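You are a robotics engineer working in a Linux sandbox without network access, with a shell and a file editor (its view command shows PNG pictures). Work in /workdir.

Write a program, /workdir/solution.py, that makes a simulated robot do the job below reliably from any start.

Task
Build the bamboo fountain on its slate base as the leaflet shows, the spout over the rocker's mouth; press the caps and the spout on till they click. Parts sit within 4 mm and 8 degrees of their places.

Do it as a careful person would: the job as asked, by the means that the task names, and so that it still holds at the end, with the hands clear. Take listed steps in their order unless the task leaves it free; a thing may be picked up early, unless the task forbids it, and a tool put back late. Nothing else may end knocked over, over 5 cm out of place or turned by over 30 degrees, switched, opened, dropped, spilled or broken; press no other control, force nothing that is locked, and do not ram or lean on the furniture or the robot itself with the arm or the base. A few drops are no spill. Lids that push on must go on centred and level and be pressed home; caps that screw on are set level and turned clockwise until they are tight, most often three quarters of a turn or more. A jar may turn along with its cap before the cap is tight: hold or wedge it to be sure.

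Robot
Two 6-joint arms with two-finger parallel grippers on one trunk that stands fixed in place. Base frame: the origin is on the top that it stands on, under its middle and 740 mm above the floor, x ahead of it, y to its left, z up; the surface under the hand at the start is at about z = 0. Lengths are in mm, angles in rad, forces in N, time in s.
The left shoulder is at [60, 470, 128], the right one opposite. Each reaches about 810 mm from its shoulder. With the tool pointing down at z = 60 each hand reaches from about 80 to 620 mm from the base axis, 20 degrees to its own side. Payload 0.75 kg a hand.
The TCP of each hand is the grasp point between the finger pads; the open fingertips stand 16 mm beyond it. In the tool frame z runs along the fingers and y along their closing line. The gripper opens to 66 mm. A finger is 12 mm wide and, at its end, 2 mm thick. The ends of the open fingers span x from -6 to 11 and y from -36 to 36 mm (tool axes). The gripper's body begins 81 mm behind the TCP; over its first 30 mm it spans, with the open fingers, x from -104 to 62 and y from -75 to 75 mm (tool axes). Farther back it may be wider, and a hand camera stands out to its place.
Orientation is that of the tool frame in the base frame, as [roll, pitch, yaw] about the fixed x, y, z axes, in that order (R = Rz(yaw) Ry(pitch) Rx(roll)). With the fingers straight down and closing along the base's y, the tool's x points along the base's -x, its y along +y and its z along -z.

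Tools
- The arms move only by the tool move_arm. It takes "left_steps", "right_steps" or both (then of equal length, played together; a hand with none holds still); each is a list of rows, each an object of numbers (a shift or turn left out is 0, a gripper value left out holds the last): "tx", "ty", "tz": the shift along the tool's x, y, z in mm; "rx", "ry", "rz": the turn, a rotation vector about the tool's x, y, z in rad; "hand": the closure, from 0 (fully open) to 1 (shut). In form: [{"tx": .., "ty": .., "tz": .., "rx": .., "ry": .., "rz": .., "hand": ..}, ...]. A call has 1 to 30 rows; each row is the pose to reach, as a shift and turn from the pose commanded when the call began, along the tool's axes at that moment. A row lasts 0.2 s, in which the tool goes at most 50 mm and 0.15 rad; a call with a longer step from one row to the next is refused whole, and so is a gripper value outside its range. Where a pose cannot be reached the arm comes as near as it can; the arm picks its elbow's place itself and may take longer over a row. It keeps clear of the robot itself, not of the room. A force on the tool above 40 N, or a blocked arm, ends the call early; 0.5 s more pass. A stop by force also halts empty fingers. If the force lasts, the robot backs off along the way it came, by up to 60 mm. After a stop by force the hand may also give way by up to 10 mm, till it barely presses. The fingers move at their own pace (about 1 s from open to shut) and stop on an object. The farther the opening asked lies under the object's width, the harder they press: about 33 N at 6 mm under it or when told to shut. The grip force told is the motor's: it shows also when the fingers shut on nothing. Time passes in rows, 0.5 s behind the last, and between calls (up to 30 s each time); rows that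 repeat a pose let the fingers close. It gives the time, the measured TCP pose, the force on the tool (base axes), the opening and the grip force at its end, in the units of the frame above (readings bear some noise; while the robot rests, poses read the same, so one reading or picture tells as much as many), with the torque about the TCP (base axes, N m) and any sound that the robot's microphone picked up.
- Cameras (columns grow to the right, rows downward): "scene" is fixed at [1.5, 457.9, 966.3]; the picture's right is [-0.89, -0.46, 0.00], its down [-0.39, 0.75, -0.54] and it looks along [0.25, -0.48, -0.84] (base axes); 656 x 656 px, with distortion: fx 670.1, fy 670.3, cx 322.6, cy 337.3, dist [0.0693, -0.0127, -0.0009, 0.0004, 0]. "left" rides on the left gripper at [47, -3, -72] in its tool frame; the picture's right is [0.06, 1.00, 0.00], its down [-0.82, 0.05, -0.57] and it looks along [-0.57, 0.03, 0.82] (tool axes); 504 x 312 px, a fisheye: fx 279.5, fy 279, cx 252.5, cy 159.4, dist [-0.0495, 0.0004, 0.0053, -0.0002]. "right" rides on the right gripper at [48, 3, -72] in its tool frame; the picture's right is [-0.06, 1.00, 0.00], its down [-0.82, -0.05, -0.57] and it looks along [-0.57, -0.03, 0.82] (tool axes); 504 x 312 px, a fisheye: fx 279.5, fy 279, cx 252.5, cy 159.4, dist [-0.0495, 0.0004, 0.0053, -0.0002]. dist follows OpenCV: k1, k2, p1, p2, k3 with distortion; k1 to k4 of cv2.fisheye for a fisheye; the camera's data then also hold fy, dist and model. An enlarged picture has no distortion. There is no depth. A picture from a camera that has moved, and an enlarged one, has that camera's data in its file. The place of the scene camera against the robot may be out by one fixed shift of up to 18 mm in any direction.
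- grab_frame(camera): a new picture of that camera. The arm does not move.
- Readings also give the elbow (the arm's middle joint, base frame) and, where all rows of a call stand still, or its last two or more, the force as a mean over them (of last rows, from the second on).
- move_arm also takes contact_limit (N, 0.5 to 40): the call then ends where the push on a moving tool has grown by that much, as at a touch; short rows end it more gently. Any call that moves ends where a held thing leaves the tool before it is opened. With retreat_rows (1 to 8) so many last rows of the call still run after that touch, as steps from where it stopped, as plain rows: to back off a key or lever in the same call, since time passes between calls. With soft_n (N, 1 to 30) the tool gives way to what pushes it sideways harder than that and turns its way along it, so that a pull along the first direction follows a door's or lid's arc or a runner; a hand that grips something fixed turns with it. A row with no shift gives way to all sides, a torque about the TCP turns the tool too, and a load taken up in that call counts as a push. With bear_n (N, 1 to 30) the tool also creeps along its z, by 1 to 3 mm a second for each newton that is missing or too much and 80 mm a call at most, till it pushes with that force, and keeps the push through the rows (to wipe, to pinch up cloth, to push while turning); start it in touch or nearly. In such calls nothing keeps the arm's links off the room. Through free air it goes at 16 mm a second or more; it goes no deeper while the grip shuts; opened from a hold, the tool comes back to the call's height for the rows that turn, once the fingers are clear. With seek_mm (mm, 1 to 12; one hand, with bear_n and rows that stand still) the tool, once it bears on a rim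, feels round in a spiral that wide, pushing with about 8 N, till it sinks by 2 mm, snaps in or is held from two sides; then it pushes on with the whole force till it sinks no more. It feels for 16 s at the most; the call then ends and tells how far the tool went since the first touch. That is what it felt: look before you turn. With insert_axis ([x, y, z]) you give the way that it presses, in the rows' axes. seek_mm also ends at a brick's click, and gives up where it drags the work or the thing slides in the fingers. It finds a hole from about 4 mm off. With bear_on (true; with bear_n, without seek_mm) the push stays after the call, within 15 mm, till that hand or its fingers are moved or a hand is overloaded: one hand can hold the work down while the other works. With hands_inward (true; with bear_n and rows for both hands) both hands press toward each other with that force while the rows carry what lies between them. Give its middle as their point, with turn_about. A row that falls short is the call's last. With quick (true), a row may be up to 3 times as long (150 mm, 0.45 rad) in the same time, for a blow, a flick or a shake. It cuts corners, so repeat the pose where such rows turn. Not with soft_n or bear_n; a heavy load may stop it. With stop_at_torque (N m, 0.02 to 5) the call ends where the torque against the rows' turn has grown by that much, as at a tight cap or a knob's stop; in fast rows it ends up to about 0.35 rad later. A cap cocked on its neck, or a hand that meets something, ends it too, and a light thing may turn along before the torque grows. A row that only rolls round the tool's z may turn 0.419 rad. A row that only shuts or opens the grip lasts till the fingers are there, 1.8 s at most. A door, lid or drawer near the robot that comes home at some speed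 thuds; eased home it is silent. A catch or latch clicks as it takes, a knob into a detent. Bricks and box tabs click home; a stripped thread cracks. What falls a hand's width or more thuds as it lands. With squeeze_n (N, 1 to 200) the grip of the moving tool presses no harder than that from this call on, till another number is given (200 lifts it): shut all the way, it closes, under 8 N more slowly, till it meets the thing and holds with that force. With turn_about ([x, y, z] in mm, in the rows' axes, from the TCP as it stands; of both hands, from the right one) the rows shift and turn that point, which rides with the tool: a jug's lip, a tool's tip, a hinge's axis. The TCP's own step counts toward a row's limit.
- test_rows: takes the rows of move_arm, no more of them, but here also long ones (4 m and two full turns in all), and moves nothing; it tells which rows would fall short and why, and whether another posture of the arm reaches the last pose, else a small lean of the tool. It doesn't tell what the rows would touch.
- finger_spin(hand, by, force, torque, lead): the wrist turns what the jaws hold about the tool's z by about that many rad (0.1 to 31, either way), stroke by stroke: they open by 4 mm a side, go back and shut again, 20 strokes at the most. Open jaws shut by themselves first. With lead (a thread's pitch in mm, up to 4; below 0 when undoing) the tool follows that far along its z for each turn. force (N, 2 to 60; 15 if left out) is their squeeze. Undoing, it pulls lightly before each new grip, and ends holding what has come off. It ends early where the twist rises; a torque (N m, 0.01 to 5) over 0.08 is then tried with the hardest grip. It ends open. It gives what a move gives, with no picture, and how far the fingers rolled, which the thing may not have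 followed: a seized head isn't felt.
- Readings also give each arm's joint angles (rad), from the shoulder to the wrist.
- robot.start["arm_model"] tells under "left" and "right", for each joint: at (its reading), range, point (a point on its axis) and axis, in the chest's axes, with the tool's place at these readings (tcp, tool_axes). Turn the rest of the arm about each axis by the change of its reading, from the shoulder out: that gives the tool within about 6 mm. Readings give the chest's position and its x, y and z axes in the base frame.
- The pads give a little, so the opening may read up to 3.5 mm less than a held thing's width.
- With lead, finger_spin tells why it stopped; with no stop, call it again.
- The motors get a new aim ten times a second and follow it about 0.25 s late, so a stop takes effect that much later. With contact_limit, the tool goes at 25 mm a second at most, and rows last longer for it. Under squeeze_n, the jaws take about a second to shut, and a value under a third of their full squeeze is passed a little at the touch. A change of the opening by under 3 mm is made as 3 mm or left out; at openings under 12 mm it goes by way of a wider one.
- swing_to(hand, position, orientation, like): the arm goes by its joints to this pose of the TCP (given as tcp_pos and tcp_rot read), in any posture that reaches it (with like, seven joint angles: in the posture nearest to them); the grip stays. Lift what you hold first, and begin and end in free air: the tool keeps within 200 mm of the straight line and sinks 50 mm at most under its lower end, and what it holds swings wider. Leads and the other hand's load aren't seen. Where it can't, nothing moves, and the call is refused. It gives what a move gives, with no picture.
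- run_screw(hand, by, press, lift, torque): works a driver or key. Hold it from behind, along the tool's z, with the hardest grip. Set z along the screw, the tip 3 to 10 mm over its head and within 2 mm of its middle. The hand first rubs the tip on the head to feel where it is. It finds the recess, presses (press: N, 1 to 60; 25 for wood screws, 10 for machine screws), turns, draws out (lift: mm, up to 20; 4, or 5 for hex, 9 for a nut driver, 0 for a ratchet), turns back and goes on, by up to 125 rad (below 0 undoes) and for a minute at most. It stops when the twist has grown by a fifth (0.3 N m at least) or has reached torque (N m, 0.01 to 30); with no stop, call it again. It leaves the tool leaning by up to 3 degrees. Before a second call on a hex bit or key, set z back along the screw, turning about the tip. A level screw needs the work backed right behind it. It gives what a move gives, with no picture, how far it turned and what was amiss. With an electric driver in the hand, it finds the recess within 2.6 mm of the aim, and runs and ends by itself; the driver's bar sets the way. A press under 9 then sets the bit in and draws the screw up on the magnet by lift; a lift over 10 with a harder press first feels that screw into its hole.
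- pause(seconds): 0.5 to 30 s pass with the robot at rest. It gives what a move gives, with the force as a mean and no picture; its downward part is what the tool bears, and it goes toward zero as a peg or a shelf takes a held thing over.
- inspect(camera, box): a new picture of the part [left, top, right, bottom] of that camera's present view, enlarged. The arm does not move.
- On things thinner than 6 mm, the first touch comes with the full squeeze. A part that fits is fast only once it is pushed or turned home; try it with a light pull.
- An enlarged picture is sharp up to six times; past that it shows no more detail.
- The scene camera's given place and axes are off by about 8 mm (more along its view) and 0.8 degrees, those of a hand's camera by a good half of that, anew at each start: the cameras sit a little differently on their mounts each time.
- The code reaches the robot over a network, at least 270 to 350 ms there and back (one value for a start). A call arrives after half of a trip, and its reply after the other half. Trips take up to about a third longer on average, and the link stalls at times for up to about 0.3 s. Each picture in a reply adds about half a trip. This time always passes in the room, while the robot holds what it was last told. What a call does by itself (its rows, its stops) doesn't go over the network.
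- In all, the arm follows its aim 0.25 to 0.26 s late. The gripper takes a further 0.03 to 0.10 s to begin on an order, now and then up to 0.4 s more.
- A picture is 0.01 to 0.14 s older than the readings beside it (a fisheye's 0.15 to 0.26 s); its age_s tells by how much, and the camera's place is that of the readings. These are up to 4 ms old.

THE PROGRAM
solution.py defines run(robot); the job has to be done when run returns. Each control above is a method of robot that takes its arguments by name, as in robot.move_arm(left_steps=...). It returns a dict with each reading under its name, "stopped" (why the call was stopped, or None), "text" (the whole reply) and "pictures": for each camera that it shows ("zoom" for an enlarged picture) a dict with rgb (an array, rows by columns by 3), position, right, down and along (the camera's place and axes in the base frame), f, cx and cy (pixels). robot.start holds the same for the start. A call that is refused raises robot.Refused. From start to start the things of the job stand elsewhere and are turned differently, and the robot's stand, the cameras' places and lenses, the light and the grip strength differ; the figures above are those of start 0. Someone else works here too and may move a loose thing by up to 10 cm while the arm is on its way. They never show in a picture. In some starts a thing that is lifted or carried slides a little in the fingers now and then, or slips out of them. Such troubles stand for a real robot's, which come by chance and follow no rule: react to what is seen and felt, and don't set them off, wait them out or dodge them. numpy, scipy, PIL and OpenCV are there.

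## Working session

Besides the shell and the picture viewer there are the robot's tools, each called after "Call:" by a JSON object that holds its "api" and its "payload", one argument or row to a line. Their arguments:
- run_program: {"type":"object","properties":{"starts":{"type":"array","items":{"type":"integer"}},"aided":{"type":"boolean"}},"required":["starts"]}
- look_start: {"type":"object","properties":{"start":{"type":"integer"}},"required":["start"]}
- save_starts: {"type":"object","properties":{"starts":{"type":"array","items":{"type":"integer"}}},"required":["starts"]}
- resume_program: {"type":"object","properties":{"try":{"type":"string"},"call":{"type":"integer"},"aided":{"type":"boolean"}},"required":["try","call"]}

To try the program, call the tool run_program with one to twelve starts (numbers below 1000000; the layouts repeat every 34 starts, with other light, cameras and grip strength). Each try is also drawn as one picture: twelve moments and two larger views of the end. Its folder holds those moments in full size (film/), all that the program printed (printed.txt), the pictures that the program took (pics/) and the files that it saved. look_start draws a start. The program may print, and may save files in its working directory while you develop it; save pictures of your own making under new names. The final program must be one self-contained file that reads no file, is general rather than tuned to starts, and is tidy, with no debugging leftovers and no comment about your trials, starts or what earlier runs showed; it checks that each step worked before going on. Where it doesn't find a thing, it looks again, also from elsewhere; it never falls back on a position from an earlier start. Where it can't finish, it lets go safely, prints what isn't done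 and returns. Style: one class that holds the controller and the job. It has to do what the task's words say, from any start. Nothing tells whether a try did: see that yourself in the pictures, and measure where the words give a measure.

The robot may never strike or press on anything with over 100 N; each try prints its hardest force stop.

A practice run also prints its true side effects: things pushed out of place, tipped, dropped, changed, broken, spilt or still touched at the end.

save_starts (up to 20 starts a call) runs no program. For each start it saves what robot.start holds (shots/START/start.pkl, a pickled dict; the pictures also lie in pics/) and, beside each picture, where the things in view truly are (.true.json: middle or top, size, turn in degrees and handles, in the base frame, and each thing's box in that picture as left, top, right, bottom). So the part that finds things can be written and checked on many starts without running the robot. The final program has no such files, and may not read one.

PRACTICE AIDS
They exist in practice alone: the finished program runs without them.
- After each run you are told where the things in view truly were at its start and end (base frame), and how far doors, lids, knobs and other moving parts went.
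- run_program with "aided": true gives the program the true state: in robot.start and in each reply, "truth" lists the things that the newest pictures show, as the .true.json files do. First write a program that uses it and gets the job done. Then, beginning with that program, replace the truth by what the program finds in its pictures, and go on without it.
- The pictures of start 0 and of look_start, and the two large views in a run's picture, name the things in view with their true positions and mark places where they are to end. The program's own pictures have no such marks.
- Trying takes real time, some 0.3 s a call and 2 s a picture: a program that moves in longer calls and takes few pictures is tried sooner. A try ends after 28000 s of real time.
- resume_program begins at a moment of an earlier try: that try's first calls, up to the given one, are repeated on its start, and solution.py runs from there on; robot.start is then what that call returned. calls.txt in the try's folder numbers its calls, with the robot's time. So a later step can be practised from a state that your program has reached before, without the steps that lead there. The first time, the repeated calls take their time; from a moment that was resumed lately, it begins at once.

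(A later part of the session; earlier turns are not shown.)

```bash
cd /workdir && sed -n 800,1150p solution.py
```

```text
    return score * (step / zoom) ** 2, score / mask.sum(), pose(spot - middle) @ T


# ---------------------------------------------------------------- the controller and the job

Setback = RuntimeError
ROW_KEYS = ("tx", "ty", "tz", "rx", "ry", "rz")
CRUISE_HEIGHT = 185  # mm; a hand and its load cross the table above this
STANDOFF = 70  # mm from which the fingers go in straight
CARRY_COST = 2.5
SEATED, CLICKED_ON = (3.5, 0.11), (6, 0.25)  # mm and rad by which a part in its place may seem to be off
SQUARE = 0.08  # rad by which a part may be turned when it is pressed on


def camera_name(arm):
    return arm.side if arm else "scene"


class FountainBuilder:
    """Finds the parts, plans grips for them and builds the fountain, checking each step with the cameras."""

    def __init__(self, robot):
        self.robot = robot
        self.random = np.random.default_rng(1)
        self.lenses = robot.start["pictures"]
        self.clicked, self.presses = False, 0
        self.arms = [self.new_arm(side) for side in ("left", "right")]
        self.note(robot.start)
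        for arm in self.arms:
            arm.command = arm.q.copy()
            arm.lens = inv(arm.read) @ camera_pose(self.lenses[arm.side])
        self.scene_fix = np.eye(4)
        self.balance = {}
        self.table_ends = np.array([-530.0, 530.0])
        self.floor = 165
        self.base = None
        self.things, self.suspects = [], []
        self.steps = leaflet_steps()

    def new_arm(self, side):
        model = self.robot.start["arm_model"][side]
        way = np.sign(model["axis"][0][2])
        return Bag(side=side, shoulder=np.add(model["point"][1], self.robot.start["chest position"]),
                   signs=np.array([way, 1, 1, way, 1, way]), errors=np.zeros(len(ARM_ERRORS)), spread=spread_of(ARM_ERRORS),
                   sights=[], trim=np.eye(4), lead=np.zeros(6), adrift=True, held=None, grip=None, width=0)

    def other(self, arm):
        return self.arms[arm is self.arms[0]]

    # ------------------------------------------------------------ where the robot is

    def note(self, reply):
        for arm in self.arms:
            roll, pitch, yaw = reply[arm.side + "_tcp_rot"]
            arm.read = pose(reply[arm.side + "_tcp_pos"], rot(yaw * Z) @ rot(pitch * Y) @ rot(roll * X))
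            arm.q = np.delete(reply[arm.side + "_joint angles"], 2) * arm.signs
            arm.opening, arm.force = reply[arm.side + "_opening"], reply[arm.side + "_force"]
        return self.listen(reply)

    def listen(self, reply):
        self.clicked |= any(word in reply["text"].partition("heard")[2] for word in ("snap", "click"))
        return reply

    def tool(self, arm, q=None):
        """The tool's true pose, as far as it is known."""
        return arm.trim @ true_tool(arm.shoulder, arm.q if q is None else q, arm.errors)

    def rough_postures(self, arm, tools):
        """Joint readings for many true tool poses, leaving the joints' flex aside."""
        return backward(np.zeros(3), inv(stand(arm.shoulder, arm.errors)) @ tools) - arm.errors[:6]

    def posture(self, arm, tool):
        """Joint readings at which the tool truly has this pose, or None."""
        q = bent = backward(np.zeros(3), inv(arm.trim @ stand(arm.shoulder, arm.errors)) @ tool)
        if np.isnan(bent).any():
            return None
        for _ in range(3):
            q = bent - bending(q, arm.errors)
        return q if within_limits(q, 0.04) else None

    def links(self, arm, q):
        frames, foot = chain(np.zeros(3), q + bending(q, arm.errors)), arm.trim @ stand(arm.shoulder, arm.errors)
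        return foot @ frames.upper, foot @ frames.lower, foot @ frames.tool

    def arm_bodies(self, arm, q=None, opening=None):
        upper, lower, tool = self.links(arm, arm.q if q is None else q)
        fingers = [(form, tool @ T, margin) for T in finger_poses(arm.opening if opening is None else opening)
                   for form, margin in ((FINGERTIP, 1.5), (FINGER_ROOT, 3))]
        return [(UPPER_LINK, upper, 8), (LOWER_LINK, lower, 8), (WRIST, tool, 6), (PALM, tool, 5)] + fingers

    def fixtures(self):
        feet = [apply(stand(arm.shoulder, arm.errors), np.zeros(3)) * [1, 1, 0] for arm in self.arms]
        return [(PLINTH, pose(foot), 3) for foot in feet] + [(MAST, pose(np.mean(feet, 0) - 60 * X), 8)]

    def standing(self, *without):
        """The things that rest somewhere, as obstacles."""
        left_out = [id(thing) for thing in without] + [id(arm.held) for arm in self.arms]
        return [(thing.kind.form, thing.T, 12 if thing.kind is LEAFLET else 0) for thing in self.things if id(thing) not in left_out]

    def obstacles(self, *without):
        """All that the arms must not touch; what lies beyond the table's ends counts as a wall."""
        walls = [(SLAB_OF_ROOM, pose(y * Y, rot(np.sign(y) * np.pi / 2 * X)), 0) for y in self.table_ends]
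        return self.standing(*without) + self.fixtures() + walls + [(SLAB_OF_ROOM, pose(self.floor * Z), 0)]

    def gap(self, arm, q, opening, obstacles, limit=12, laden=False):
        """Free room round an arm in a posture, up to a limit."""
        points, margins = hand_points(opening)
        read = chain(arm.shoulder, q)
        outlying = apply(read.tool, points[(np.hypot(points[:, 0], points[:, 1]) > 62) | (points[:, 2] > 10)])
        own = clearance(outlying, 0, [(UPPER_LINK, read.upper, 20), (LOWER_LINK, read.lower, 3),
                                      (KEEP_OUT, pose(arm.shoulder * [1, 1, 0]), 0)], 5)
        if own < 0:
            return own - 1
        upper, lower, tool = self.links(arm, q)
        points = [apply(tool, points), apply(upper, UPPER_BEADS[:, :3]), apply(lower, LOWER_BEADS[:, :3]), apply(tool, [-165 * Z])]
        margins = [margins, UPPER_BEADS[:, 3], LOWER_BEADS[:, 3], 45]
        if laden and arm.held:
            points.append(apply(tool @ arm.grip, arm.held.kind.skin))
            margins.append(np.ones(len(points[-1])))
        return clearance(np.vstack(points), np.hstack(margins), obstacles, limit)

    def plinth_room(self, arm, q, opening):
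        points = apply(forward(arm.shoulder, q), hand_points(opening)[0])
        return clearance(points, 0, [(KEEP_OUT, pose(arm.shoulder * [1, 1, 0]), 0)], 20)

    def allowed(self, arm, tool, opening):
        """Whether the controller lets the hand come as near to its own plinth as a grip at a tool pose asks."""
        for q in (self.posture(arm, way) for way in (tool, backed(tool, 40), raised(tool, 38))):
            if q is not None and self.plinth_room(arm, q, opening) < 20:
                tools = [forward(arm.shoulder, p) for p in np.linspace(arm.command, q, 9)[1:]]
                inward = unit((arm.shoulder - tools[-1][:3, 3]) * [1, 1, 0])
                wider = (arm.opening - opening) / 2 * abs(inward @ tools[-1][:3, 1])
                reply = self.robot.test_rows(**self.rows(arm, [*tools, pose((3 - wider) * inward) @ tools[-1]]))
                if str(len(tools) + 1) in reply["text"].partition("(")[0]:
                    return False
        return True

    # ------------------------------------------------------------ moving

    def rows(self, arm, tools, opening=None):
        undo = inv(forward(arm.shoulder, arm.command))
        hand = {} if opening is None else {"hand": float(np.clip(1 - opening / SPAN, 0, 1))}
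        return {arm.side + "_steps": [dict(zip(ROW_KEYS, map(float, untwist(undo @ tool))), **hand) for tool in tools]}

    def play(self, arm, commands, opening=None):
        """Sends commanded postures as rows."""
        commands = list(subdivided([arm.command, *commands], 40)[1:]) + [commands[-1]]
        for first in range(0, len(commands), 30):
            batch = commands[first:first + 30]
            reply = self.note(self.robot.move_arm(**self.rows(arm, [forward(arm.shoulder, q) for q in batch], opening)))
            arm.command = arm.q.copy() if reply["stopped"] else batch[-1]
            fell_short = "out of reach" in reply["text"]
            arm.adrift |= fell_short or bool(reply["stopped"])
            if reply["stopped"]:
                raise Setback(f"the {arm.side} arm stopped: {reply['stopped']}")
            if fell_short:
                arm.command = self.command_for(arm, arm.q)
                if stride(arm.command, batch[-1]) > 20:
                    raise Setback(f"the {arm.side} arm fell short")

    def anchor(self, arm):
        """Makes a hand's commanded pose known exactly, by commanding it outright."""
        T = forward(arm.shoulder, arm.command)
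        angles = [np.arctan2(T[2, 1], T[2, 2]), -np.arcsin(T[2, 0]), np.arctan2(T[1, 0], T[0, 0])]
        arm.adrift = False
        self.note(self.robot.swing_to(hand=arm.side, position=T[:3, 3].tolist(), orientation=list(map(float, angles)),
                                      like=np.insert(arm.command * arm.signs, 2, 0).tolist()))

    def command_for(self, arm, q, heading=0):
        """The command under which the soft joints come to rest at q, each from the way that it is heading."""
        return q - SAG * weight_torques(q) + arm.lead + heading * STICTION

    def follow(self, arm, path, pace=34, opening=None, free=True):
        """Moves along a path of postures; in free air it also learns how far the joints trail."""
        before, heading, commands = arm.q, np.zeros(6), []
        for q in paced([arm.q, *path], pace):
            moving = np.abs(q - before) > 3e-4
            heading, before = np.where(moving, np.sign(q - before), heading), np.where(moving, q, before)
            commands.append(self.command_for(arm, q, heading))
        self.play(arm, commands, opening)
        if free and not arm.adrift:
            arm.lead = np.clip(arm.lead + 0.17 * np.clip(q - arm.q, -0.012, 0.012) * (heading != 0), -0.03, 0.03)

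    def line(self, arm, start, end, step=15):
        """Postures along a straight line between two tool poses, as far as the arm reaches."""
        change = untwist(inv(start) @ end)
        count = int(max(np.linalg.norm(change[:3]), 200 * np.linalg.norm(change[3:])) / step) + 1
        postures = (self.posture(arm, start @ twist(change * k / count)) for k in range(1, count + 1))
        path = list(itertools.takewhile(lambda q: q is not None, postures))
        return path, len(path) == count

    def slide(self, arm, tool, pace=20, opening=None, free=True):
        path, whole = self.line(arm, self.tool(arm), tool)
        if not whole:
            raise Setback(f"the {arm.side} arm cannot reach")
        self.follow(arm, path, pace, opening, free)

    def settle(self, arm, tool, point=PAD, tolerance=0.5):
        """Brings a point of the tool frame to its place; the light wrist joints make up the last bit."""
        goal = self.posture(arm, tool)
        if goal is None:
            raise Setback(f"the {arm.side} arm cannot reach")
        for _ in range(7):
            now = self.tool(arm)
            miss = apply(tool, point) - apply(now, point)
            if np.linalg.norm(miss * [1, 1, 0.35]) < tolerance and np.linalg.norm(rotvec(inv(now) @ tool)) < 0.015:
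                break
            step = goal - arm.q
            still = (np.abs(step) < 0.0025) & (np.arange(6) < 3)
            frames = chain(np.zeros(3), arm.q + arm.errors[:6])
            rates = np.hstack([np.cross(frames.axes, apply(frames.tool, point) - frames.pivots) * [1, 1, 0.3], 50 * frames.axes]).T
            step[3:] += np.linalg.lstsq(rates[:, 3:], rates @ (step * still), rcond=None)[0]
            self.follow(arm, [arm.q + step * ~still], 2 if arm.adrift else 34)

    def climb(self, arm, q, opening, obstacles):
        """Postures straight up from q till hand and load are above all that stands on the table."""
        tool = self.tool(arm, q)
        lowest = apply(tool, hand_points(opening)[0])[:, 2].min()
        if arm.held:
            lowest = min(lowest, apply(tool @ arm.grip, arm.held.kind.skin)[:, 2].min())
        if lowest > CRUISE_HEIGHT - 5:
            return [q]
        least = min(self.gap(arm, q, opening, obstacles, laden=True), 4) - 1
        path = self.line(arm, tool, raised(tool, CRUISE_HEIGHT - lowest), 25)[0]
        return [q, *itertools.takewhile(lambda p: self.gap(arm, p, opening, obstacles, laden=True) > least, path)]

    def route(self, arm, goal, opening):
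        """A free path of postures to a goal: up, across and down."""
        obstacles = self.obstacles() + [(form, T, 25) for form, T, _ in self.arm_bodies(self.other(arm))]
        up, down = (self.climb(arm, q, opening, obstacles) for q in (arm.q, goal))
        ends = [self.gap(arm, q, opening, obstacles, laden=True) for q in (up[-1], down[-1])]

        def free(path, least):
            postures = subdivided(path, 18)
            return within_limits(postures[1:], 0.1).all() and all(self.gap(arm, q, opening, obstacles, laden=True) > least
                                                                  for q in self.random.permutation(postures))

        if stride(arm.q, goal) < 70 and free([arm.q, goal], 6):
            return [goal]
        for attempt in range(400):
            count = min(attempt, 1 + attempt % 2)
            scatter = min(0.1 + attempt / 150, 0.7)
            vias = np.linspace(up[-1], down[-1], count + 2)[1:-1] + scatter * self.random.normal([0, -0.7, 0, 0, 0, 0], 1, (count, 6))
            vias = np.clip(vias, JOINT_LOW + 0.05, JOINT_HIGH - 0.05)
            if free([up[-1], *vias, down[-1]], min(*ends, 12 if attempt < 200 else 5) - 2):
                return up[1:] + list(vias) + down[::-1]
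        raise Setback(f"no free way for the {arm.side} arm")

    def travel(self, arm, goal, opening=None):
        if goal is None:
            raise Setback(f"the {arm.side} arm cannot reach")
        if arm.adrift:
            self.follow(arm, self.climb(arm, arm.q, arm.opening, self.obstacles()))
            self.anchor(arm)
        self.follow(arm, self.route(arm, goal, max(arm.opening, opening or 0)), opening=opening)

    def wake(self):
        """Lifts both hands."""
        for arm in self.arms:
            rise = max(280 - arm.read[2, 3], 1) / np.linalg.norm(arm.read[:2, 3] - arm.shoulder[:2])
            self.play(arm, [np.minimum(arm.q + [0, -rise, 0, 0, rise, 0], JOINT_HIGH)])
            self.anchor(arm)

    # ------------------------------------------------------------ looking

    def camera(self, arm, q=None):
        """True pose of a hand's camera, or with no arm of the scene camera."""
        if arm is None:
            return self.scene_fix @ camera_pose(self.lenses["scene"])
        return true_camera(self.tool(arm, q), arm.lens, arm.errors)

    def native_pixels(self, arm, points, q=None):
        """Pixels of points in a camera's plain picture, and which of them lie inside it."""
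        lens = self.lenses[camera_name(arm)]
        local = apply(inv(self.camera(arm, q)), points)
        off = np.hypot(local[:, 0], local[:, 1]) + 1e-9
        angle = np.arctan2(off, local[:, 2])
        radius = angle if arm else np.tan(np.minimum(angle, 0.95))
        pixels = lens["f"] * local[:, :2] * (radius * (1 + lens["dist"][0] * radius ** 2) / off)[:, None] + [lens["cx"], lens["cy"]]
        return pixels, ((pixels > 0) & (pixels < np.array(lens["rgb"].shape[1::-1]) - 1)).all(1)

    def robot_bodies(self):
        return self.fixtures() + [body for arm in self.arms for body in self.arm_bodies(arm)]

    def look(self, arm, points, border=15):
        """An enlarged view of some points and a border round them, or None if the camera faces away."""
        name = camera_name(arm)
        pixels, inside = self.native_pixels(arm, np.vstack([np.add(points, border * way) for way in (X, -X, Y, -Y, Z, -Z)]))
        if not inside.any():
            return None
        size = np.array(self.lenses[name]["rgb"].shape[1::-1])
        low, high = np.clip(pixels.min(0), 0, size), np.clip(pixels.max(0), 0, size)
        side = int(np.clip((high - low).max(), size[0] / 6, size[1]))
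        corner = np.clip((low + high - side) / 2, 0, size - side).astype(int)
        picture = self.listen(self.robot.inspect(camera=name, box=np.append(corner, corner + side).tolist()))["pictures"]["zoom"]
        lens = inv(arm.read) @ camera_pose(picture) if arm else camera_pose(picture)
        camera = true_camera(self.tool(arm), lens, arm.errors) if arm else self.scene_fix @ lens
        view = make_view(picture, camera, self.balance[name], self.robot_bodies())
        view.arm, view.lens, view.q = arm, lens, arm and arm.q
        return view

    def table_spots(self, step=40, ends=None):
        low, high = self.table_ends if ends is None else ends
        return block(np.arange(0, 761, step), np.arange(low + 10, high, step), [0])

    def table_colours(self, arm, picture):
        """The spots at the table's height that lie in a camera's plain picture, and their colours."""
        spots = self.table_spots(10, (-900, 900))
        pixels, inside = self.native_pixels(arm, spots)
        return spots[inside], lookup(tints(picture["rgb"]), pixels[inside][None])[0]

    def learn_balance(self, arm):
        """Takes the table's green as a camera's white balance."""
        colours = self.table_colours(arm, self.lenses[camera_name(arm)])[1]
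        green = colours[(colours[:, 0] + colours[:, 1] < -0.15) & (colours[:, 0] < 0) & (colours[:, 2] > 4)]
        self.balance[camera_name(arm)] = np.median(green, 0)

    def extend_table(self, arm, picture):
        """Moves the table's known ends out as far as a plain picture shows its green."""
        spots, colours = self.table_colours(arm, picture)
        green = np.linalg.norm((colours - self.balance[camera_name(arm)]) * [1, 1, 0.08], axis=1) < 0.05
        lanes, counts = np.unique(spots[green, 1], return_counts=True)
        lanes = [*lanes[counts > 8], *self.table_ends]
        self.table_ends = np.array([min(lanes), max(lanes)])

    def find_table_end(self, arm):
        """Looks at the table's end beside an arm, since the scene camera may not show it."""
        end = np.array([330, self.table_ends[int(arm.side == "left")], 0])
        if self.go_to_any(arm, self.viewpoints(arm, end, (330, 500), (0.7, 1.3), 6)):
            self.extend_table(arm, self.robot.grab_frame(camera=arm.side)["pictures"][arm.side])

    def viewpoints(self, arm, target, distances, elevations, count):
        """Postures, free of obstacles, from which a hand's camera faces a point."""
        azimuth, elevation = self.random.uniform(-np.pi, np.pi, 4000), self.random.uniform(*elevations, 4000)
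        sight = -np.stack([np.cos(azimuth) * np.cos(elevation), np.sin(azimuth) * np.cos(elevation), np.sin(elevation)], 1)
        across = np.cross(sight, self.random.normal(size=sight.shape))
        across /= np.linalg.norm(across, axis=1, keepdims=True)
        tools = np.tile(np.eye(4), (len(sight), 1, 1))
        tools[:, :3, :3] = np.stack([np.cross(across, sight), across, sight], 2) @ rot(GAZE * Y)
        tools[:, :3, 3] = target - sight * self.random.uniform(*distances, (len(sight), 1)) - tools[:, :3, :3] @ CAMERA_SEAT
        postures = self.rough_postures(arm, tools)
        obstacles, room = self.obstacles(), 12 if len(arm.sights) > 2 else 30
        easy = postures[(awkwardness(postures) < 0.6) & (tools[:, 2, 3] > CRUISE_HEIGHT)]
        return list(itertools.islice((q for q in easy if self.gap(arm, q, SPAN, obstacles, room) >= room), count))

    def watch(self, arm, points, busy=()):
        """Parks a hand where its camera sees some points, away from the other arm's coming postures
        and out of the scene camera's sight of them."""
        worker, target = self.other(arm), np.mean(points, 0)
        keep_off = [body for q in busy for body in self.arm_bodies(worker, q)]
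        screens = self.standing() + (self.arm_bodies(worker, busy[-1]) if len(busy) else [])
```

```bash
cd /workdir && sed -n 1150,1480p solution.py
```

```text
        screens = self.standing() + (self.arm_bodies(worker, busy[-1]) if len(busy) else [])
        scene_eye = self.camera(None)[:3, 3]

        def cost(q):
            eye = self.camera(arm, q)[:3, 3]
            return (4 * hidden(points, scene_eye, self.arm_bodies(arm, q)).mean() + 3 * hidden(points, eye, screens).mean()
                    + 3 * (1 - self.native_pixels(arm, points, q)[1].mean()) + 3 * hidden(points, eye, self.arm_bodies(arm, q)).mean()
                    + abs(unit((eye - target)[:2]) @ unit((scene_eye - target)[:2])) + np.linalg.norm(eye - target) / 400
                    + max(0, 330 - eye[1] * np.sign(arm.shoulder[1])) / 80 + (90 - self.gap(arm, q, SPAN, keep_off, 90)) / 6)

        far = np.linalg.norm(target - arm.shoulder)
        arm.trim = np.eye(4)
        choices = sorted(self.viewpoints(arm, target, (280, max(far, 550)), (0.2, 1.0), 60), key=cost)
        self.go_to_any(arm, [q for q in choices[:6] if cost(q) < cost(arm.q) - 0.7])

    def uncover(self, arm, points):
        """Parks a hand on its own side, where it hides the fewest of some points from the scene camera."""
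        arm.trim, eye = np.eye(4), self.camera(None)[:3, 3]
        choices = self.viewpoints(arm, arm.shoulder * [0, 0.95, 0] + 300 * X, (300, 450), (0.9, 1.5), 25)
        self.go_to_any(arm, sorted(choices, key=lambda q: hidden(points, eye, self.arm_bodies(arm, q)).sum())[:6])

    def go_to_any(self, arm, postures):
        """Moves an empty hand to the first of some postures that it can get to."""
        for q in postures:
            if self.gap(arm, q, SPAN, self.arm_bodies(self.other(arm)), 40) >= 40:
                try:
                    self.travel(arm, q, SPAN)
                    return True
                except Setback as setback:
                    print(f"Setback: {setback}")
        return False

    # ------------------------------------------------------------ calibration

    def find_base(self):
        """Finds the slate base with the scene camera, and corrects that camera's pose by it."""
        middle = block(range(220, 441, 55), range(-250, 251, 50), [SLAB])
        most_shown = 0
        for _ in range(5):
            for arm in self.arms:
                self.watch(arm, middle, [self.other(arm).q])
            view = self.look(None, middle, 120)
            guesses = [T for _, T in self.proposals([view], [BASE])[:2]]
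            if guesses:
                close = self.look(None, apply(guesses[0], BASE.form.points), 45)
                results = [fit([(close, BASE.form, ())], lambda x, T=T: [(close.lens @ twist(x[:6]), T @ twist(x[6:]))],
                               spread_of([8, 8, 14], [0.014] * 3, [40, 40, 0.01, 1e-5, 1e-5, 0.2]), (30, 20, 12, 8, 4, 2, 2))
                           for T in guesses]
                best = max(results, key=lambda result: result.lines[0].match)
                (camera, T), line = best.poses[0], best.lines[0]
                shown = filled(close, camera, BASE.form, T, ())[0] * (line.match > 0.75)
                if shown > most_shown:
                    most_shown, self.base, self.scene_fix = shown, Bag(kind=BASE, T=T, built=True), camera @ inv(close.lens)
                    middle = apply(T, block(range(-140, 141, 40), range(-80, 81, 40), [SLAB]))
            if most_shown > 0.85:
                break
            for arm in self.arms:
                self.uncover(arm, middle)
        if self.base is None:
            raise Setback("the slate base was not found")
        self.things.append(self.base)

    def follow_base(self):
        """Sees whether the base has been moved, and if so where to."""
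        T = self.base.T
        for arm in self.arms:
            self.watch(arm, apply(T, oblong(240, 120, SLAB)), [self.other(arm).q])
        view = self.look(None, apply(T, BASE.form.points), 110)
        spread = spread_of([50, 50, 0.01, 1e-5, 1e-5, 0.2])
        for attempt in range(80):
            result = fit([(view, BASE.form, ())], lambda x: [(view.camera, T @ twist(x))], spread, (30, 20, 12, 8, 4, 2, 2)[4 * (not attempt):],
                         self.random.multivariate_normal(np.zeros(6), spread) * (attempt > 0))
            if result.lines[0].match > 0.68:
                found = result.poses[0][1]
                if alike(BASE, found, T, 2, 0.015):
                    break
                for thing in self.things:
                    if thing.built:
                        thing.T = found @ inv(T) @ thing.T
                return True
        return False

    def sight_base(self, arm):
        """Measures a hand camera's pose against the base, and refits the arm's errors to all such sights."""
        form, T = BASE.form, self.base.T
        view = self.look(arm, apply(T, form.points), 25 if len(arm.sights) > 2 else 100)
        rates = derivative(lambda e: true_camera(true_tool(arm.shoulder, view.q, e), view.lens, e), arm.errors, ARM_ERRORS)
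        spread = rates @ arm.spread @ rates.T + spread_of([2] * 3, [0.006] * 3)
        pairs = [(view, form, self.standing(self.base))]

        def poses(x):
            return [(view.camera @ twist(x), T)]

        for attempt in range(12):
            start = self.random.multivariate_normal(np.zeros(6), spread) * (attempt > 0)
            result = fit(pairs, poses, spread, (50, 35, 20, 12, 8, 4, 2)[3 * (len(arm.sights) > 3):], start)
            if result.lines[0].match > 0.7:
                break
        result = fit(pairs, poses, spread_of([100] * 3, [0.3] * 3), (3, 2, 2), result.x)
        if result.lines[0].match > 0.7 and result.lines[0].shown > 0.4:
            weight = np.linalg.inv(result.spread + spread_of([0.4] * 3, [0.0012] * 3))
            arm.sights.append(Bag(q=view.q, lens=view.lens, camera=result.poses[0][0], weight=weight))
            self.refit_errors(arm)

    def refit_errors(self, arm):
        for _ in range(3):
            information = np.diag(ARM_ERRORS ** -2.0)
            pull = -information @ arm.errors
            for sight in arm.sights:
                def camera(errors):
                    return true_camera(true_tool(arm.shoulder, sight.q, errors), sight.lens, errors)

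                rates, miss = derivative(camera, arm.errors, ARM_ERRORS), untwist(inv(camera(arm.errors)) @ sight.camera)
                sight.misfit = miss @ sight.weight @ miss
                weight = sight.weight / np.sqrt(1 + sight.misfit / 25)
                information += rates.T @ weight @ rates
                pull += rates.T @ weight @ miss
            arm.spread = np.linalg.inv(information)
            arm.errors = arm.errors + arm.spread @ pull

    def calibrate(self, arm):
        """Learns an arm's errors by looking at the base from the postures that tell the most."""
        target = apply(self.base.T, SLAB * Z)
        choices = []
        for q in self.viewpoints(arm, target, (230, 520), (0.5, 1.55), 90):
            rates = derivative(lambda e: true_camera(true_tool(arm.shoulder, q, e), arm.lens, e), arm.errors, ARM_ERRORS)
            far = np.linalg.norm(self.camera(arm, q)[:3, 3] - target) / 300
            choices.append((q, rates / np.repeat([0.6 * far ** 2, 0.002 * far], 3)[:, None]))
        for _ in range(30):
            if len(arm.sights) >= 11 or not choices:
                break
            choices.sort(key=lambda choice: np.linalg.slogdet(np.eye(6) + choice[1] @ arm.spread @ choice[1].T)[1])
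            if self.go_to_any(arm, [choices.pop()[0]]):
                self.sight_base(arm)

    # ------------------------------------------------------------ finding things

    def level_at(self, kind, spot, rest):
        """Height of what a thing would rest on at a spot; an upright cane there stands in a hole."""
        for thing in self.things:
            if (thing.kind is BASE or thing.kind is HOLDER) and (np.abs(apply(inv(thing.T), spot)) < thing.kind.form.half)[:2].all():
                return CANE_FOOT if is_cane(kind) and rest[2, 2] > 0.9 else SLAB
        return 0.0

    def on_table(self, spot, leeway=120):
        return spot is not None and -10 < spot[0] < 770 and self.table_ends[0] - leeway < spot[1] < self.table_ends[1] + leeway

    def proposals(self, views, kinds):
        """Likely (kind, pose) pairs for the unexplained patches of colour in some views, the largest first."""
        found, tried = [], []
        for view, colour in itertools.product(views, sorted({kind.form.colour for kind in kinds})):
            for blob in blobs(view, colour, self.standing()):
                spot = on_level(view, blob.middle, 20)
                if not self.on_table(spot):
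                    continue
                area = blob.area * (apply(inv(view.camera), spot)[2] / view.f) ** 2
                if any(view.arm is arm and colour == other and np.linalg.norm(spot - place) < 3 for arm, other, place in tried):
                    continue
                tried.append((view.arm, colour, spot))
                covers = [cover for kind in kinds if kind.form.colour == colour and 0.3 < area / kind.form.volume ** (2 / 3) < 14
                          for cover in self.covers(view, blob, kind)]
                covers.sort(key=lambda cover: -cover[0])
                sorts = [(kind.name, round(T[2, 2])) for _, kind, T in covers]
                found += [cover for index, cover in enumerate(covers)
                          if cover[0] > 0.75 * covers[0][0] and sorts[:index].count(sorts[index]) < 2][:8]
        return [cover[1:] for cover in sorted(found, key=lambda cover: -cover[0])]

    def covers(self, view, blob, kind):
        """The best-covering poses of a kind over a blob, for each way that it can lie."""
        for rest in kind.rests + kind.tumbles:
            upright = abs(rest[2, 2]) > 0.99
            count = 24 if kind is SPOUT else 1 if upright and not kind.turns else 12
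            height = apply(rest, kind.form.centre)[2]
            level = self.level_at(kind, on_level(view, blob.middle, height + SLAB / 2), rest)
            spot = on_level(view, blob.middle, height + level) - height * Z
            area, share, T = max((best_cover(view, blob, kind.form, pose(spot) @ spin(k * np.pi / 12) @ rest) for k in range(count)),
                                 key=lambda cover: cover[0])
            if share > 0.25:
                yield area, kind, T
                if count == 12 and not (upright and kind.turns == 2):
                    yield area, kind, nudged(T, [0, 0, 0, 0, 0, np.pi], apply(T, kind.form.centre))

    def cane_guesses(self, views, kinds):
        """Canes in those holes of the holder and the base over which the views show bamboo."""
        feet = [thing.T @ pose([*hole, CANE_FOOT]) for thing in self.things
                for hole in (CANE_HOLES if thing.kind is BASE else HOLDER_HOLES if thing.kind is HOLDER else ())]
        canes = [kind for kind in kinds if is_cane(kind)]
        for T in feet if canes else ():
            shown, fill = np.array([filled(view, view.camera, CANES[-1].form, T, self.standing()) for view in views]).T
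            if shown @ fill > 0.3 * shown.sum():
                yield from ((kind, T) for kind in canes)

    def examine(self, kind, T, views, itself=None, reaches=(9, 5, 3, 2), loose=False):
        """Fits a resting thing to views, and judges how well they bear it out."""
        form, others = kind.form, self.standing(itself)
        middle = apply(T, form.centre)
        shares = [(filled(view, view.camera, form, T, others)[0], view) for view in views]
        shares = [(share * min(view.f / np.linalg.norm(view.camera[:3, 3] - middle), 1.3), view) for share, view in shares if share > 0.25]
        views = []
        for _, view in sorted(shares, key=lambda pair: -pair[0]):
            if len(views) < 4 and all(angle_between(view.camera[:3, 3] - middle, other.camera[:3, 3] - middle) > 0.2 for other in views):
                views.append(view)
        if not views:
            return Bag(kind=kind, T=T, fill=0, match=0, shown=0, worth=0, sure=False)
        spread = spread_of([12, 12, 12, 0.3, 0.3, 0.3] if loose else [12, 12, 1, 0.02, 0.02, 0.25], [1.2] * 3 * len(views))
        axis = T[:3, :3] @ kind.axis
        if kind is POST:
            spread[3:6, 3:6] += 0.1 * np.outer(axis, axis)
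        elif is_cane(kind) or kind is SPOUT or kind is ROCKER:
            spread[3:6, 3:6] += 0.01 * np.eye(3)

        def poses(x):
            moved = nudged(T, x[:6], middle)
            return [(pose(shift) @ view.camera, moved) for view, shift in zip(views, x[6:].reshape(-1, 3))]

        result = fit([(view, form, others) for view in views], poses, spread, reaches)
        shown, fill = np.array([filled(view, camera, form, moved, others)
                                for view, (camera, moved) in zip(views, result.poses)]).T
        fill = shown @ fill / (shown.sum() + 1e-9)
        match = np.average([line.match for line in result.lines], weights=[line.seen + 1e-9 for line in result.lines])
        doubts = [T[2, 2] < (-0.9 if kind.turns else 0.9), len(views) < 2, not self.on_table(middle, -10)]
        return Bag(kind=kind, T=result.poses[0][1], fill=fill, match=match, shown=shown.sum(),
                   worth=0.72 ** sum(doubts) * form.volume ** 0.5 * max(2 * fill - 1, 0.01) * match ** 2 * min(shown.sum(), 1.5) ** 0.3,
                   sure=convincing(match, fill) and shown.sum() > 0.45)

    def recognise(self, kinds, views, loose=False, wary=False):
        """Adds those of the wanted kinds that the views show to the known things; gives the kinds still missing."""
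        missing = list(kinds)
        for _ in range(4):
            guesses = []
            wanted = list({kind.name: kind for kind in missing}.values())
            for kind, T in [*self.cane_guesses(views, wanted), *self.proposals(views, wanted)]:
                if not any(kind is other and alike(kind, T, U, 7, 0.3) for other, U in guesses):
                    guesses.append((kind, T))
            findings = sorted((self.examine(kind, T, views, loose=loose) for kind, T in guesses), key=lambda finding: -finding.worth)
            count = len(missing)
            for finding in findings:
                kind = finding.kind
                if not finding.sure or not any(kind is other for other in missing):
                    continue
                if wary and finding.shown < (0.9 if finding.match > 0.85 else 1.3):
                    continue
                if clearance(apply(finding.T, kind.form.filling), 0, [(form, T, 0) for form, T, _ in self.standing()], 1) < -4 \
                        and not self.in_hole(kind, finding.T):
                    continue
                if self.examine(kind, finding.T, views, reaches=(2,)).sure:
                    rivals = [self.examine(kind, finding.T @ twin, views, loose=loose) for twin in kind.twins]
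                    finding = max([finding, *(rival for rival in rivals if rival.match > finding.match + 0.03)], key=lambda found: found.worth)
                    self.things.append(Bag(kind=kind, T=finding.T, built=False))
                    missing.pop([kind is other for other in missing].index(True))
            if len(missing) in (0, count):
                break
        return missing

    def in_hole(self, kind, T):
        """Whether an upright thing overlaps nothing but the board that it is stuck in."""
        points = apply(T, kind.form.filling)
        points = points[points[:, 2] > SLAB]
        return T[2, 2] > 0.9 and len(points) > 50 and clearance(points, 0, self.standing(), 1) > -3

    def scene_views(self, spots):
        """Enlarged views of the scene camera that cover some spots on the table."""
        low, high = spots.min(0), spots.max(0)
        counts = np.maximum(np.ceil((high - low)[:2] / 390), 1)
        size = (high - low)[:2] / counts
        tiles = [block(low[0] + size[0] * np.array([i, i + 0.5, i + 1]), low[1] + size[1] * np.array([j, j + 0.5, j + 1]), (0, 70))
                 for i in range(int(counts[0])) for j in range(int(counts[1]))]
        return [view for view in (self.look(None, tile, 25) for tile in tiles) if view]

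    def hand_views(self, spots, most, covered):
        """Views of the hand cameras from above that show as many of some spots as they can.

        The hands then park where the scene camera sees the spots that have been covered so far."""
        views, unseen = [], np.ones(len(spots), bool)
        for arm in self.arms:
            own = spots[:, 1] * np.sign(arm.shoulder[1]) > -40
            for _ in range(most):
                wanted = spots[unseen & own] + (SLAB + 3) * Z
                if len(wanted) < 0.03 * len(spots) + 1:
                    break
                screens = self.standing() + self.fixtures()

                def gain(q):
                    camera = self.camera(arm, q)
                    local = apply(inv(camera), wanted)
                    inside = (np.abs(local[:, :2]).max(1) < 0.62 * local[:, 2]) & (local[:, 2] < 520)
                    return (~hidden(wanted[inside], camera[:3, 3], screens + self.arm_bodies(arm, q, SPAN))).sum()

                arm.trim = np.eye(4)
                choices = sorted((q for target in self.random.choice(wanted, 8)
                                  for q in self.viewpoints(arm, target, (300, 430), (0.8, 1.55), 5)), key=gain)[::-1]
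                if not choices or gain(choices[0]) < 0.015 * len(spots) or not self.go_to_any(arm, choices[:5]):
                    break
                views.append(self.look(arm, apply(self.camera(arm), oblong(300, 300, 200))))
                inner = Bag(**dict(vars(views[-1]), f=1.15 * views[-1].f))
                unseen &= ~visible(inner, views[-1].camera, spots + (SLAB + 3) * Z, screens)[1]
            self.uncover(arm, covered)
        return views

    def holder_views(self):
        """Views from both sides of the holder, whose canes may hide each other."""
        views = []
        for holder in [thing for thing in self.things if thing.kind is HOLDER]:
            target = apply(holder.T, 50 * Z)
            arm = min(self.arms, key=lambda arm: np.linalg.norm(arm.shoulder - target))
            choices = self.viewpoints(arm, target, (260, 380), (0.6, 1.1), 40)
            choices.sort(key=lambda q: self.tool(arm, q)[:3, 3] @ holder.T[:3, 1])
            for side in (choices[:5], choices[:-6:-1]):
                if self.go_to_any(arm, side):
                    views.append(self.look(arm, target[None], 130))
        return [view for view in views if view]

    def search(self, kinds, near=None):
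        """Looks for things, first round where they were last known to be, then all over the table.

        In the first round they must show well; in the last they need not lie flat. Gives the kinds that were not found."""
        spots = self.table_spots()
        areas = [spots] * 3 if near is None else [spots[np.linalg.norm((spots - near)[:, :2], axis=1) < 170]] * 2 + [spots] * 2
        views = [] if near is None else self.close_views(near[None], 110)
        for number, area in enumerate(areas, 1):
            if kinds and len(area):
                covered = area
                for view in views:
                    covered = covered if view.arm else covered[~visible(view, view.camera, covered, ())[1]]
                views = views[-20:] + self.hand_views(area, 6 if len(area) > 100 else 2, covered) + self.scene_views(area)
                if kinds[0] is HOLDER and not self.recognise(kinds[:1], views):
                    kinds, views = kinds[1:], views + self.holder_views()
                kinds = self.recognise(kinds, views, number == len(areas), number == 1)
        return kinds

    def survey(self):
```

```bash
cd /workdir && sed -n 1480,1800p solution.py
```

```text
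    def survey(self):
        for arm in (None, *self.arms):
            self.learn_balance(arm)
        self.extend_table(None, self.lenses["scene"])
        self.wake()
        self.find_base()
        self.find_leaflet()
        for arm in self.arms:
            self.calibrate(arm)
            if self.follow_base() or len(arm.sights) < 5:
                arm.sights, arm.errors, arm.spread = [], 0 * arm.errors, spread_of(ARM_ERRORS)
                self.calibrate(arm)
            if len(arm.sights) < 5:
                raise Setback(f"the {arm.side} hand's camera does not find the base")
            self.find_table_end(arm)
        self.search([HOLDER] + [step.kind for step in self.steps])
        self.floor = -6  # a grip that would graze the table is made that much higher

    def find_leaflet(self):
        """Finds the leaflet's board, which stands behind the base, so that the arms keep clear of it."""
        view = self.look(None, block((450, 850), (-450, 0, 450), (0, 280)) + self.base.T[1, 3] * Y, 0)
        results = [fit([(view, LEAFLET.form, ())], lambda x, T=T: [(view.camera, T @ twist(x))],
                       spread_of([60, 60, 1, 0.003, 0.003, 0.2]), (60, 40, 25, 15, 8, 5))
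                   for T in (pose(self.base.T[:3, 3] + [x, y, 0]) for x in (200, 270) for y in (-150, -75, 0, 75, 150))]
        best = max(results, key=lambda result: result.lines[0].match * result.lines[0].seen)
        if best.lines[0].match > 0.25:
            self.things.append(Bag(kind=LEAFLET, T=best.poses[0][1], built=False))

    # ------------------------------------------------------------ planning

    def goal_of(self, step):
        return self.base.T @ step.seat

    def loose_parts(self):
        return [thing for thing in self.things if thing.kind.holds and not thing.built]

    def built_before(self, kind):
        """The parts that will have been added by the time that a kind's turn comes, as obstacles."""
        last = max(index for index, step in enumerate(self.steps) if step.kind is kind)
        return [(step.kind.form, self.goal_of(step), 0) for step in self.steps[:last] if not step.part]

    def reach_costs(self, arm, tools, lift):
        """Costs of gripping or letting go at many tool poses, by the arm's postures there and on the ways out."""
        costs = np.full(tools.shape[:-2], np.inf)
        palm_height = (tools[..., 2, :3] @ PALM.points.T).min(-1) + tools[..., 2, 3]
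        usable = (tools[..., 2, 2] < 0.05) & (np.abs(tools[..., 2, 1]) < 0.4) & (palm_height > 7)
        tools = tools[usable]
        postures = self.rough_postures(arm, np.array([tools, backed(tools, STANDOFF), raised(tools, lift)]))
        costs[usable] = ((awkwardness(postures).T * [0.6, 0.2, 0.3]).sum(1)
                         + 0.35 * np.arccos(np.clip(-tools[:, 2, 2], -1, 1)) ** 2 + 10 * tools[:, 2, 1] ** 2)
        return costs

    def room_at(self, arm, tool, width, lift, obstacles):
        """The cost of what is in the way of a grip at a tool pose, and the opening to come and go with."""
        best, q = (np.inf, SPAN), self.posture(arm, tool)
        openings = [(min(width + extra, SPAN), cost) for extra, cost in ((18, 0), (9, 0.7))
                    if q is not None and self.gap(arm, q, min(width + extra, SPAN), obstacles, 1) > -0.3]
        ways = [raised(tool, 7), backed(tool, 20), backed(tool, 45), backed(tool, STANDOFF), raised(tool, lift / 2), raised(tool, lift)]
        postures = [self.posture(arm, way) for way in ways if openings]
        for opening, cost in openings if all(p is not None for p in postures) else ():
            if cost < best[0]:
                least = min(self.gap(arm, p, span, obstacles, 6) for p, span in zip(postures, [opening] * 3 + [SPAN, width, width]))
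                if least > 0:
                    cost += (6 - least) ** 2 / 14 + (20 - self.plinth_room(arm, q, opening)) ** 2 / 150
                    best = min(best, (cost, opening))
        return best

    def place(self, kind, holds, T, entry, obstacles, jitter=0.02):
        """A pose of a part with the cost of each hand's each hold on it; what is in the way is added on demand."""
        poses = variants(kind, T)
        tools = poses[None] @ np.array([hold.tool for hold in holds])[:, None]
        costs = np.array([self.reach_costs(arm, tools, entry + 25) for arm in self.arms])
        costs += np.array([[hold.cost / 2] for hold in holds]) + self.random.uniform(0, jitter, costs.shape)
        costs = costs.reshape(-1, len(poses))
        return Bag(holds=holds, entry=entry, obstacles=obstacles, poses=poses, costs=costs, best=costs.min(1), openings={}, asked={})

    def checked(self, place, choice, ask=False):
        """Whether the cheapest way to use a hand and hold at a place has been checked for room; if not, it is now."""
        key = (choice, place.costs[choice].argmin())
        if np.isinf(place.best[choice]) or key in (place.asked if ask else place.openings):
            return True
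        arm, hold = self.arms[choice // len(place.holds)], place.holds[choice % len(place.holds)]
        tool = place.poses[key[1]] @ hold.tool
        if ask:
            place.asked[key] = cost = 0 if self.allowed(arm, tool, place.openings[key]) else np.inf
        else:
            cost, place.openings[key] = self.room_at(arm, tool, hold.width, place.entry + 25, place.obstacles)
        place.costs[key] += cost
        place.best[choice] = place.costs[choice].min()
        return False

    def stops(self, part, goal, room, count):
        """Poses in which a part can be put down to be gripped anew, each with the depth that it goes in."""
        kind, others = part.kind, self.standing(part) + self.fixtures()
        seats = [(self.goal_of(step), step.entry) for step in self.steps
                 if step.kind is kind is POST or is_cane(step.kind) and is_cane(kind)]
        found = [(T, entry) for T, entry in seats if goal is not None and not alike(kind, T, goal, 5, 1)
                 and clearance(apply(T, [30 * Z]), 0, self.standing(self.base), 12) >= 12]
        for _ in range(20 * count):
            spot = self.random.uniform([90, self.table_ends[0] + 130, 0], [580, self.table_ends[1] - 130, 0])
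            roll = self.random.uniform(0, np.pi) * (kind is POST)
            T = pose(spot) @ spin(self.random.uniform(0, 2 * np.pi)) @ self.random.choice(kind.rests) @ spin(roll)
            if len(found) < count and clearance(apply(T, kind.skin[::3]), 0, others, room) >= room:
                found.append((T, 0))
        return found

    def cheapest_chain(self, places, ends, bound=np.inf):
        """The cheapest chain of carries from the first of some places to one of the ends:
        its cost, and the choice of hand and hold and the place for its first carry."""
        while True:
            table = np.array([place.best for place in places], np.float32)
            left = np.where(ends, 0, np.inf).astype(np.float32)
            for _ in range(min(len(places) - 1, 5)):
                putting = table + left[:, None]
                taking = table + putting.min(0)
                left = np.minimum(left, taking.min(1) + CARRY_COST)
            if not taking[0].min() < bound:
                return np.inf, None, None
            links, at = [], 0
            while not ends[at]:
                choice = taking[at].argmin()
                links += [(places[at], choice), (places[at := putting[:, choice].argmin()], choice)]
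            if all(self.checked(*link, ask) for ask in (False, True) for link in [links[-1], *links]):
                return taking[0].min(), links[1][1], links[1][0]

    def plan(self, part, step, aside=False):
        """The next carry of a part: toward its goal if it is the step's, by way of stops where need be; else just aside."""
        kind, obstacles, jitter = part.kind, self.obstacles(part), 0.02 + 0.3 * step.setbacks
        holds = kind.holds + [Bag(tool=inv(arm.grip), width=arm.width + 1.5, cost=0) for arm in self.arms if arm.held]
        for arm in self.arms:
            arm.trim = np.eye(4)
        source = self.place(kind, holds, part.T, 15, obstacles, jitter)
        for index, arm in enumerate(self.arms):
            if arm.held:
                source.best[:] = np.where(np.arange(len(source.best)) == (index + 1) * len(holds) - 1, 0, np.inf)
                source.openings = source.asked = dict.fromkeys(np.ndindex(source.costs.shape))
        goal = self.goal_of(step) if kind is step.kind and not aside else None
        best, targets = (np.inf, None, None), []
        if goal is not None:
            targets = [self.place(kind, holds, goal, step.entry, obstacles, jitter)]
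            best = self.cheapest_chain([source, *targets], [False, True])
        stops = []
        for room, count in ((60, 60 * len(kind.rests)), (25, 150 * len(kind.rests))):
            if best[0] > (CARRY_COST + 0.5 if not stops else 4 * CARRY_COST):
                for place, choice in itertools.product([source, *targets], range(len(source.best))):
                    while not self.checked(place, choice):
                        pass
                around = [(form, T, margin + 2) for form, T, margin in obstacles + ([] if targets else self.built_before(kind))]
                stops += [self.place(kind, holds, T, entry, around, jitter) for T, entry in self.stops(part, goal, room, count)]
                ends = [False] + [True] * len(targets) + [not targets] * len(stops)
                best = min(best, self.cheapest_chain([source, *targets, *stops], ends, best[0]), key=lambda chain: chain[0])
        cost, choice, end = best
        if np.isinf(cost):
            return None
        arm, hold = self.arms[choice // len(holds)], holds[choice % len(holds)]
        take, put = (place.costs[choice].argmin() for place in (source, end))
        return Bag(part=part, arm=arm, hold=hold, start=source.poses[take], take_opening=source.openings[choice, take],
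                   end=end.poses[put], put_opening=end.openings[choice, put], entry=end.entry,
                   final=any(end is target for target in targets), wary=step.tries < 3)

    def taking_cost(self, part, obstacles):
        place = self.place(part.kind, part.kind.holds, part.T, 15, obstacles)
        while not self.checked(place, place.best.argmin()):
            pass
        return place.best.min()

    def hindrance(self):
        """A loose part that lies on the base, or that the growing fountain would put out of reach."""
        fixed = self.obstacles(*self.loose_parts())
        for part in self.loose_parts():
            room, later = beside(self.base, part), self.built_before(part.kind)
            if later and (room < -5 or room < 120
                          and self.taking_cost(part, fixed + later) >= max(self.taking_cost(part, fixed) + 1, 2.5)):
                return part
        return None

    # ------------------------------------------------------------ close looks

    def close_views(self, points, border=14):
        return [view for view in (self.look(arm, points, border) for arm in (None, *self.arms)) if view]

    def close_fit(self, views, part, place, spread, worker):
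        """Fits a part, and the base with it, to the views of all cameras.

        place(x, trim) is its pose for the six parameters x and a correction of the working hand's pose."""
        form, about, middle = part.kind.form, self.tool(worker)[:3, 3], place(np.zeros(6), np.eye(4))[:3, 3]
        aims = [apply(view.camera, np.linalg.norm(middle - view.camera[:3, 3]) * Z) for view in views]
        slack = [[0.5] * 3 + [0.0003] * 3 if view.arm is None else [2.0] * 3 + [0.004] * 3 for view in views]
        full_spread = spread_of(np.ones(6), [1.5] * 3, [0.005] * 3, *slack)
        full_spread[:6, :6] = spread

        def trim(x):
            return nudged(np.eye(4), x[6:12], about)

        def poses(x, twin):
            cameras = [trim(x) @ view.camera if view.arm is worker else nudged(view.camera, v, aim)
                       for view, aim, v in zip(views, aims, x[12:].reshape(-1, 6))]
            T = place(x[:6], trim(x)) @ twin
            return [(camera, T) for camera in cameras] + [(camera, self.base.T) for camera in cameras]

        def run(start, reaches, twin=np.eye(4)):
            screens = self.standing(part, self.base) + [(form, poses(start, twin)[0][1], reaches[0] / 2 + 1)]
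            pairs = [(view, form, self.standing(part)) for view in views] + [(view, BASE.form, screens) for view in views]
            result = fit(pairs, lambda x: poses(x, twin), full_spread, reaches, start)
            lines = result.lines[:len(views)]
            result.T, result.trim, result.twin = result.poses[0][1], trim(result.x), twin
            result.match = sum(line.match * line.seen for line in lines) / (sum(line.seen for line in lines) + 5)
            result.merit = result.match - 0.008 * result.strain
            if part.kind is CAP and not worker.held:
                result.merit += 0.1 * sum(socket_evidence(view, *pair) for view, pair in zip(views, result.poses))
            return result

        best = run(np.zeros(len(full_spread)), (4, 3, 2))
        for attempt in range(14):
            if best.match > 0.93 - 0.012 * attempt:
                break
            start = np.zeros(len(full_spread))
            start[:6] = self.random.multivariate_normal(np.zeros(6), spread) * np.minimum(attempt, np.repeat([1.5, 1 + attempt / 5], 3))
            best = max(best, run(start, (10, 6, 3.5, 2)), key=lambda result: result.merit)
        rivals = [run(best.x, (10, 6, 3.5, 2), twin) for twin in part.kind.twins if best.merit < 0.92 and not worker.held]
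        best = max([best, *(rival for rival in rivals if rival.merit > max(best.merit + 0.05, 0.78))], key=lambda result: result.merit)
        return run(best.x, (2, 1.5), best.twin)

    def locate(self, part, T, worker, seated=False, views=None, wary=False):
        """Looks closely at a part that should rest at T; gives its pose, or None if it is not there."""
        kind, middle, axis = part.kind, apply(T, part.kind.form.centre), T[:3, :3] @ part.kind.axis
        points = apply(T, kind.form.points)
        views = views or self.close_views(np.vstack([points, oblong(70, 70, SLAB, *middle[:2])]) if seated else points, 22)
        spread = spread_of([3, 3, 4], [0.06] * 3) if seated else spread_of([5, 5, 1], [0.04, 0.04, 0.1])
        if kind.turns and kind is not RAIL:
            spread[3:, 3:] += (0.2 if kind is POST and not seated else 0.05) * np.outer(axis, axis)
        result = self.close_fit(views, part, lambda x, _: nudged(T, x, middle), spread, worker)
        shown, fill = np.array([filled(view, camera, kind.form, result.T, self.standing(part))
                                for view, (camera, _) in zip(views, result.poses)]).T
        if not convincing(result.match - 0.15 * wary, shown @ fill / (shown.sum() + 1e-9)):
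            return None
        worker.trim = result.trim @ worker.trim
        return result.T

    def locate_load(self, arm):
        """Measures how the part lies in the fingers and where the hand is against the base."""
        kind, tool, grip = arm.held.kind, self.tool(arm), arm.grip
        points = apply(tool @ grip, kind.form.points)
        views = self.close_views(np.vstack([points, oblong(70, 70, SLAB, *points.mean(0)[:2])]))
        spread = spread_of([4, 1, 4], [0.03, 0.15, 0.03])
        if kind.turns:
            spread[3:, 3:] += 0.02 * np.outer(grip[:3, :3] @ kind.axis, grip[:3, :3] @ kind.axis)
        result = self.close_fit(views, arm.held, lambda x, trim: trim @ tool @ nudged(grip, x, PAD), spread, arm)
        if result.match < 0.62:
            return False
        arm.trim, arm.grip = result.trim @ arm.trim, nudged(grip, result.x[:6], PAD) @ result.twin
        return True

    def change_view(self, arm, T):
        """Moves an empty hand to some other place from which its camera sees a point."""
        arm.trim, target = np.eye(4), T[:3, 3]
        screens = self.standing() + self.arm_bodies(self.other(arm))
        choices = self.viewpoints(arm, target, (200, 400), (0.3, 1.1), 20)
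        choices.sort(key=lambda q: hidden(circle(25, 25, count=4) + target, self.camera(arm, q)[:3, 3], screens).sum())
        self.go_to_any(arm, choices[:8])

    def forget(self, things):
        self.things = [thing for thing in self.things if not any(thing is other for other in things)]
        for step in self.steps:
            if any(step.part is thing for thing in things):
                step.part = None

    def find_again(self, things):
        self.forget(things)
        self.search([thing.kind for thing in things], apply(things[0].T, things[0].kind.form.centre))

    def check_table(self):
        """Finds anew the things that the scene camera no longer shows at their places; tells if all were there."""
        things = [thing for thing in self.things if thing.kind is not LEAFLET
                  and not any(other.kind is thing.kind and alike(thing.kind, thing.T, other.T, 4, 0.2) for other in self.suspects)]
        view = self.look(None, np.vstack([apply(thing.T, thing.kind.skin[::20]) for thing in [self.base, *things]]), 20)
        for thing in things:
            if thing.kind.holds:
                shown, fill = filled(view, view.camera, thing.kind.form, thing.T, self.standing(thing))
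                moved = shown > 0.6 and fill < 0.25
            else:
                finding = self.examine(thing.kind, thing.T, [view], thing)
                moved = finding.shown > 0.4 and not (finding.match > 0.55 and alike(thing.kind, finding.T, thing.T, 6, 0.04))
            if not moved:
                continue
            self.suspects.append(Bag(kind=thing.kind, T=thing.T))
            if thing is self.base:
                self.follow_base()
            elif thing.built:
                self.review([step for step in self.steps if step.part is thing])
            else:
                self.find_again([thing] + [part for part in self.loose_parts() if thing.kind is HOLDER and beside(thing, part) < 0])
            return False
        return True

    # ------------------------------------------------------------ handling parts

    def grip(self, arm, opening):
        self.play(arm, [arm.command], opening)

    def relax(self, arm):
        self.play(arm, [self.command_for(arm, arm.q)])

    def withdraw(self, arm, tool, pace):
        """Moves straight toward a pose, as far as the arm reaches."""
        self.follow(arm, self.line(arm, self.tool(arm), tool, 8)[0] or [arm.q], pace, free=False)

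    def take(self, carry):
        """Grips a part and lifts it clear; tells False if it or another thing has been moved meanwhile."""
        arm, hold, part = carry.arm, carry.hold, carry.part
        self.travel(arm, self.posture(arm, backed(carry.start @ hold.tool, STANDOFF)), SPAN)
        T = self.locate(part, carry.start, arm, beside(self.base, part) < 0, wary=carry.wary)
        if T is not None:
            part.T = T
        if not self.check_table():
            return False
        if T is None:
            self.find_again([part])
        if T is None or not alike(part.kind, T, carry.start, 6, 0.17):
            return False
        tool = T @ hold.tool
```

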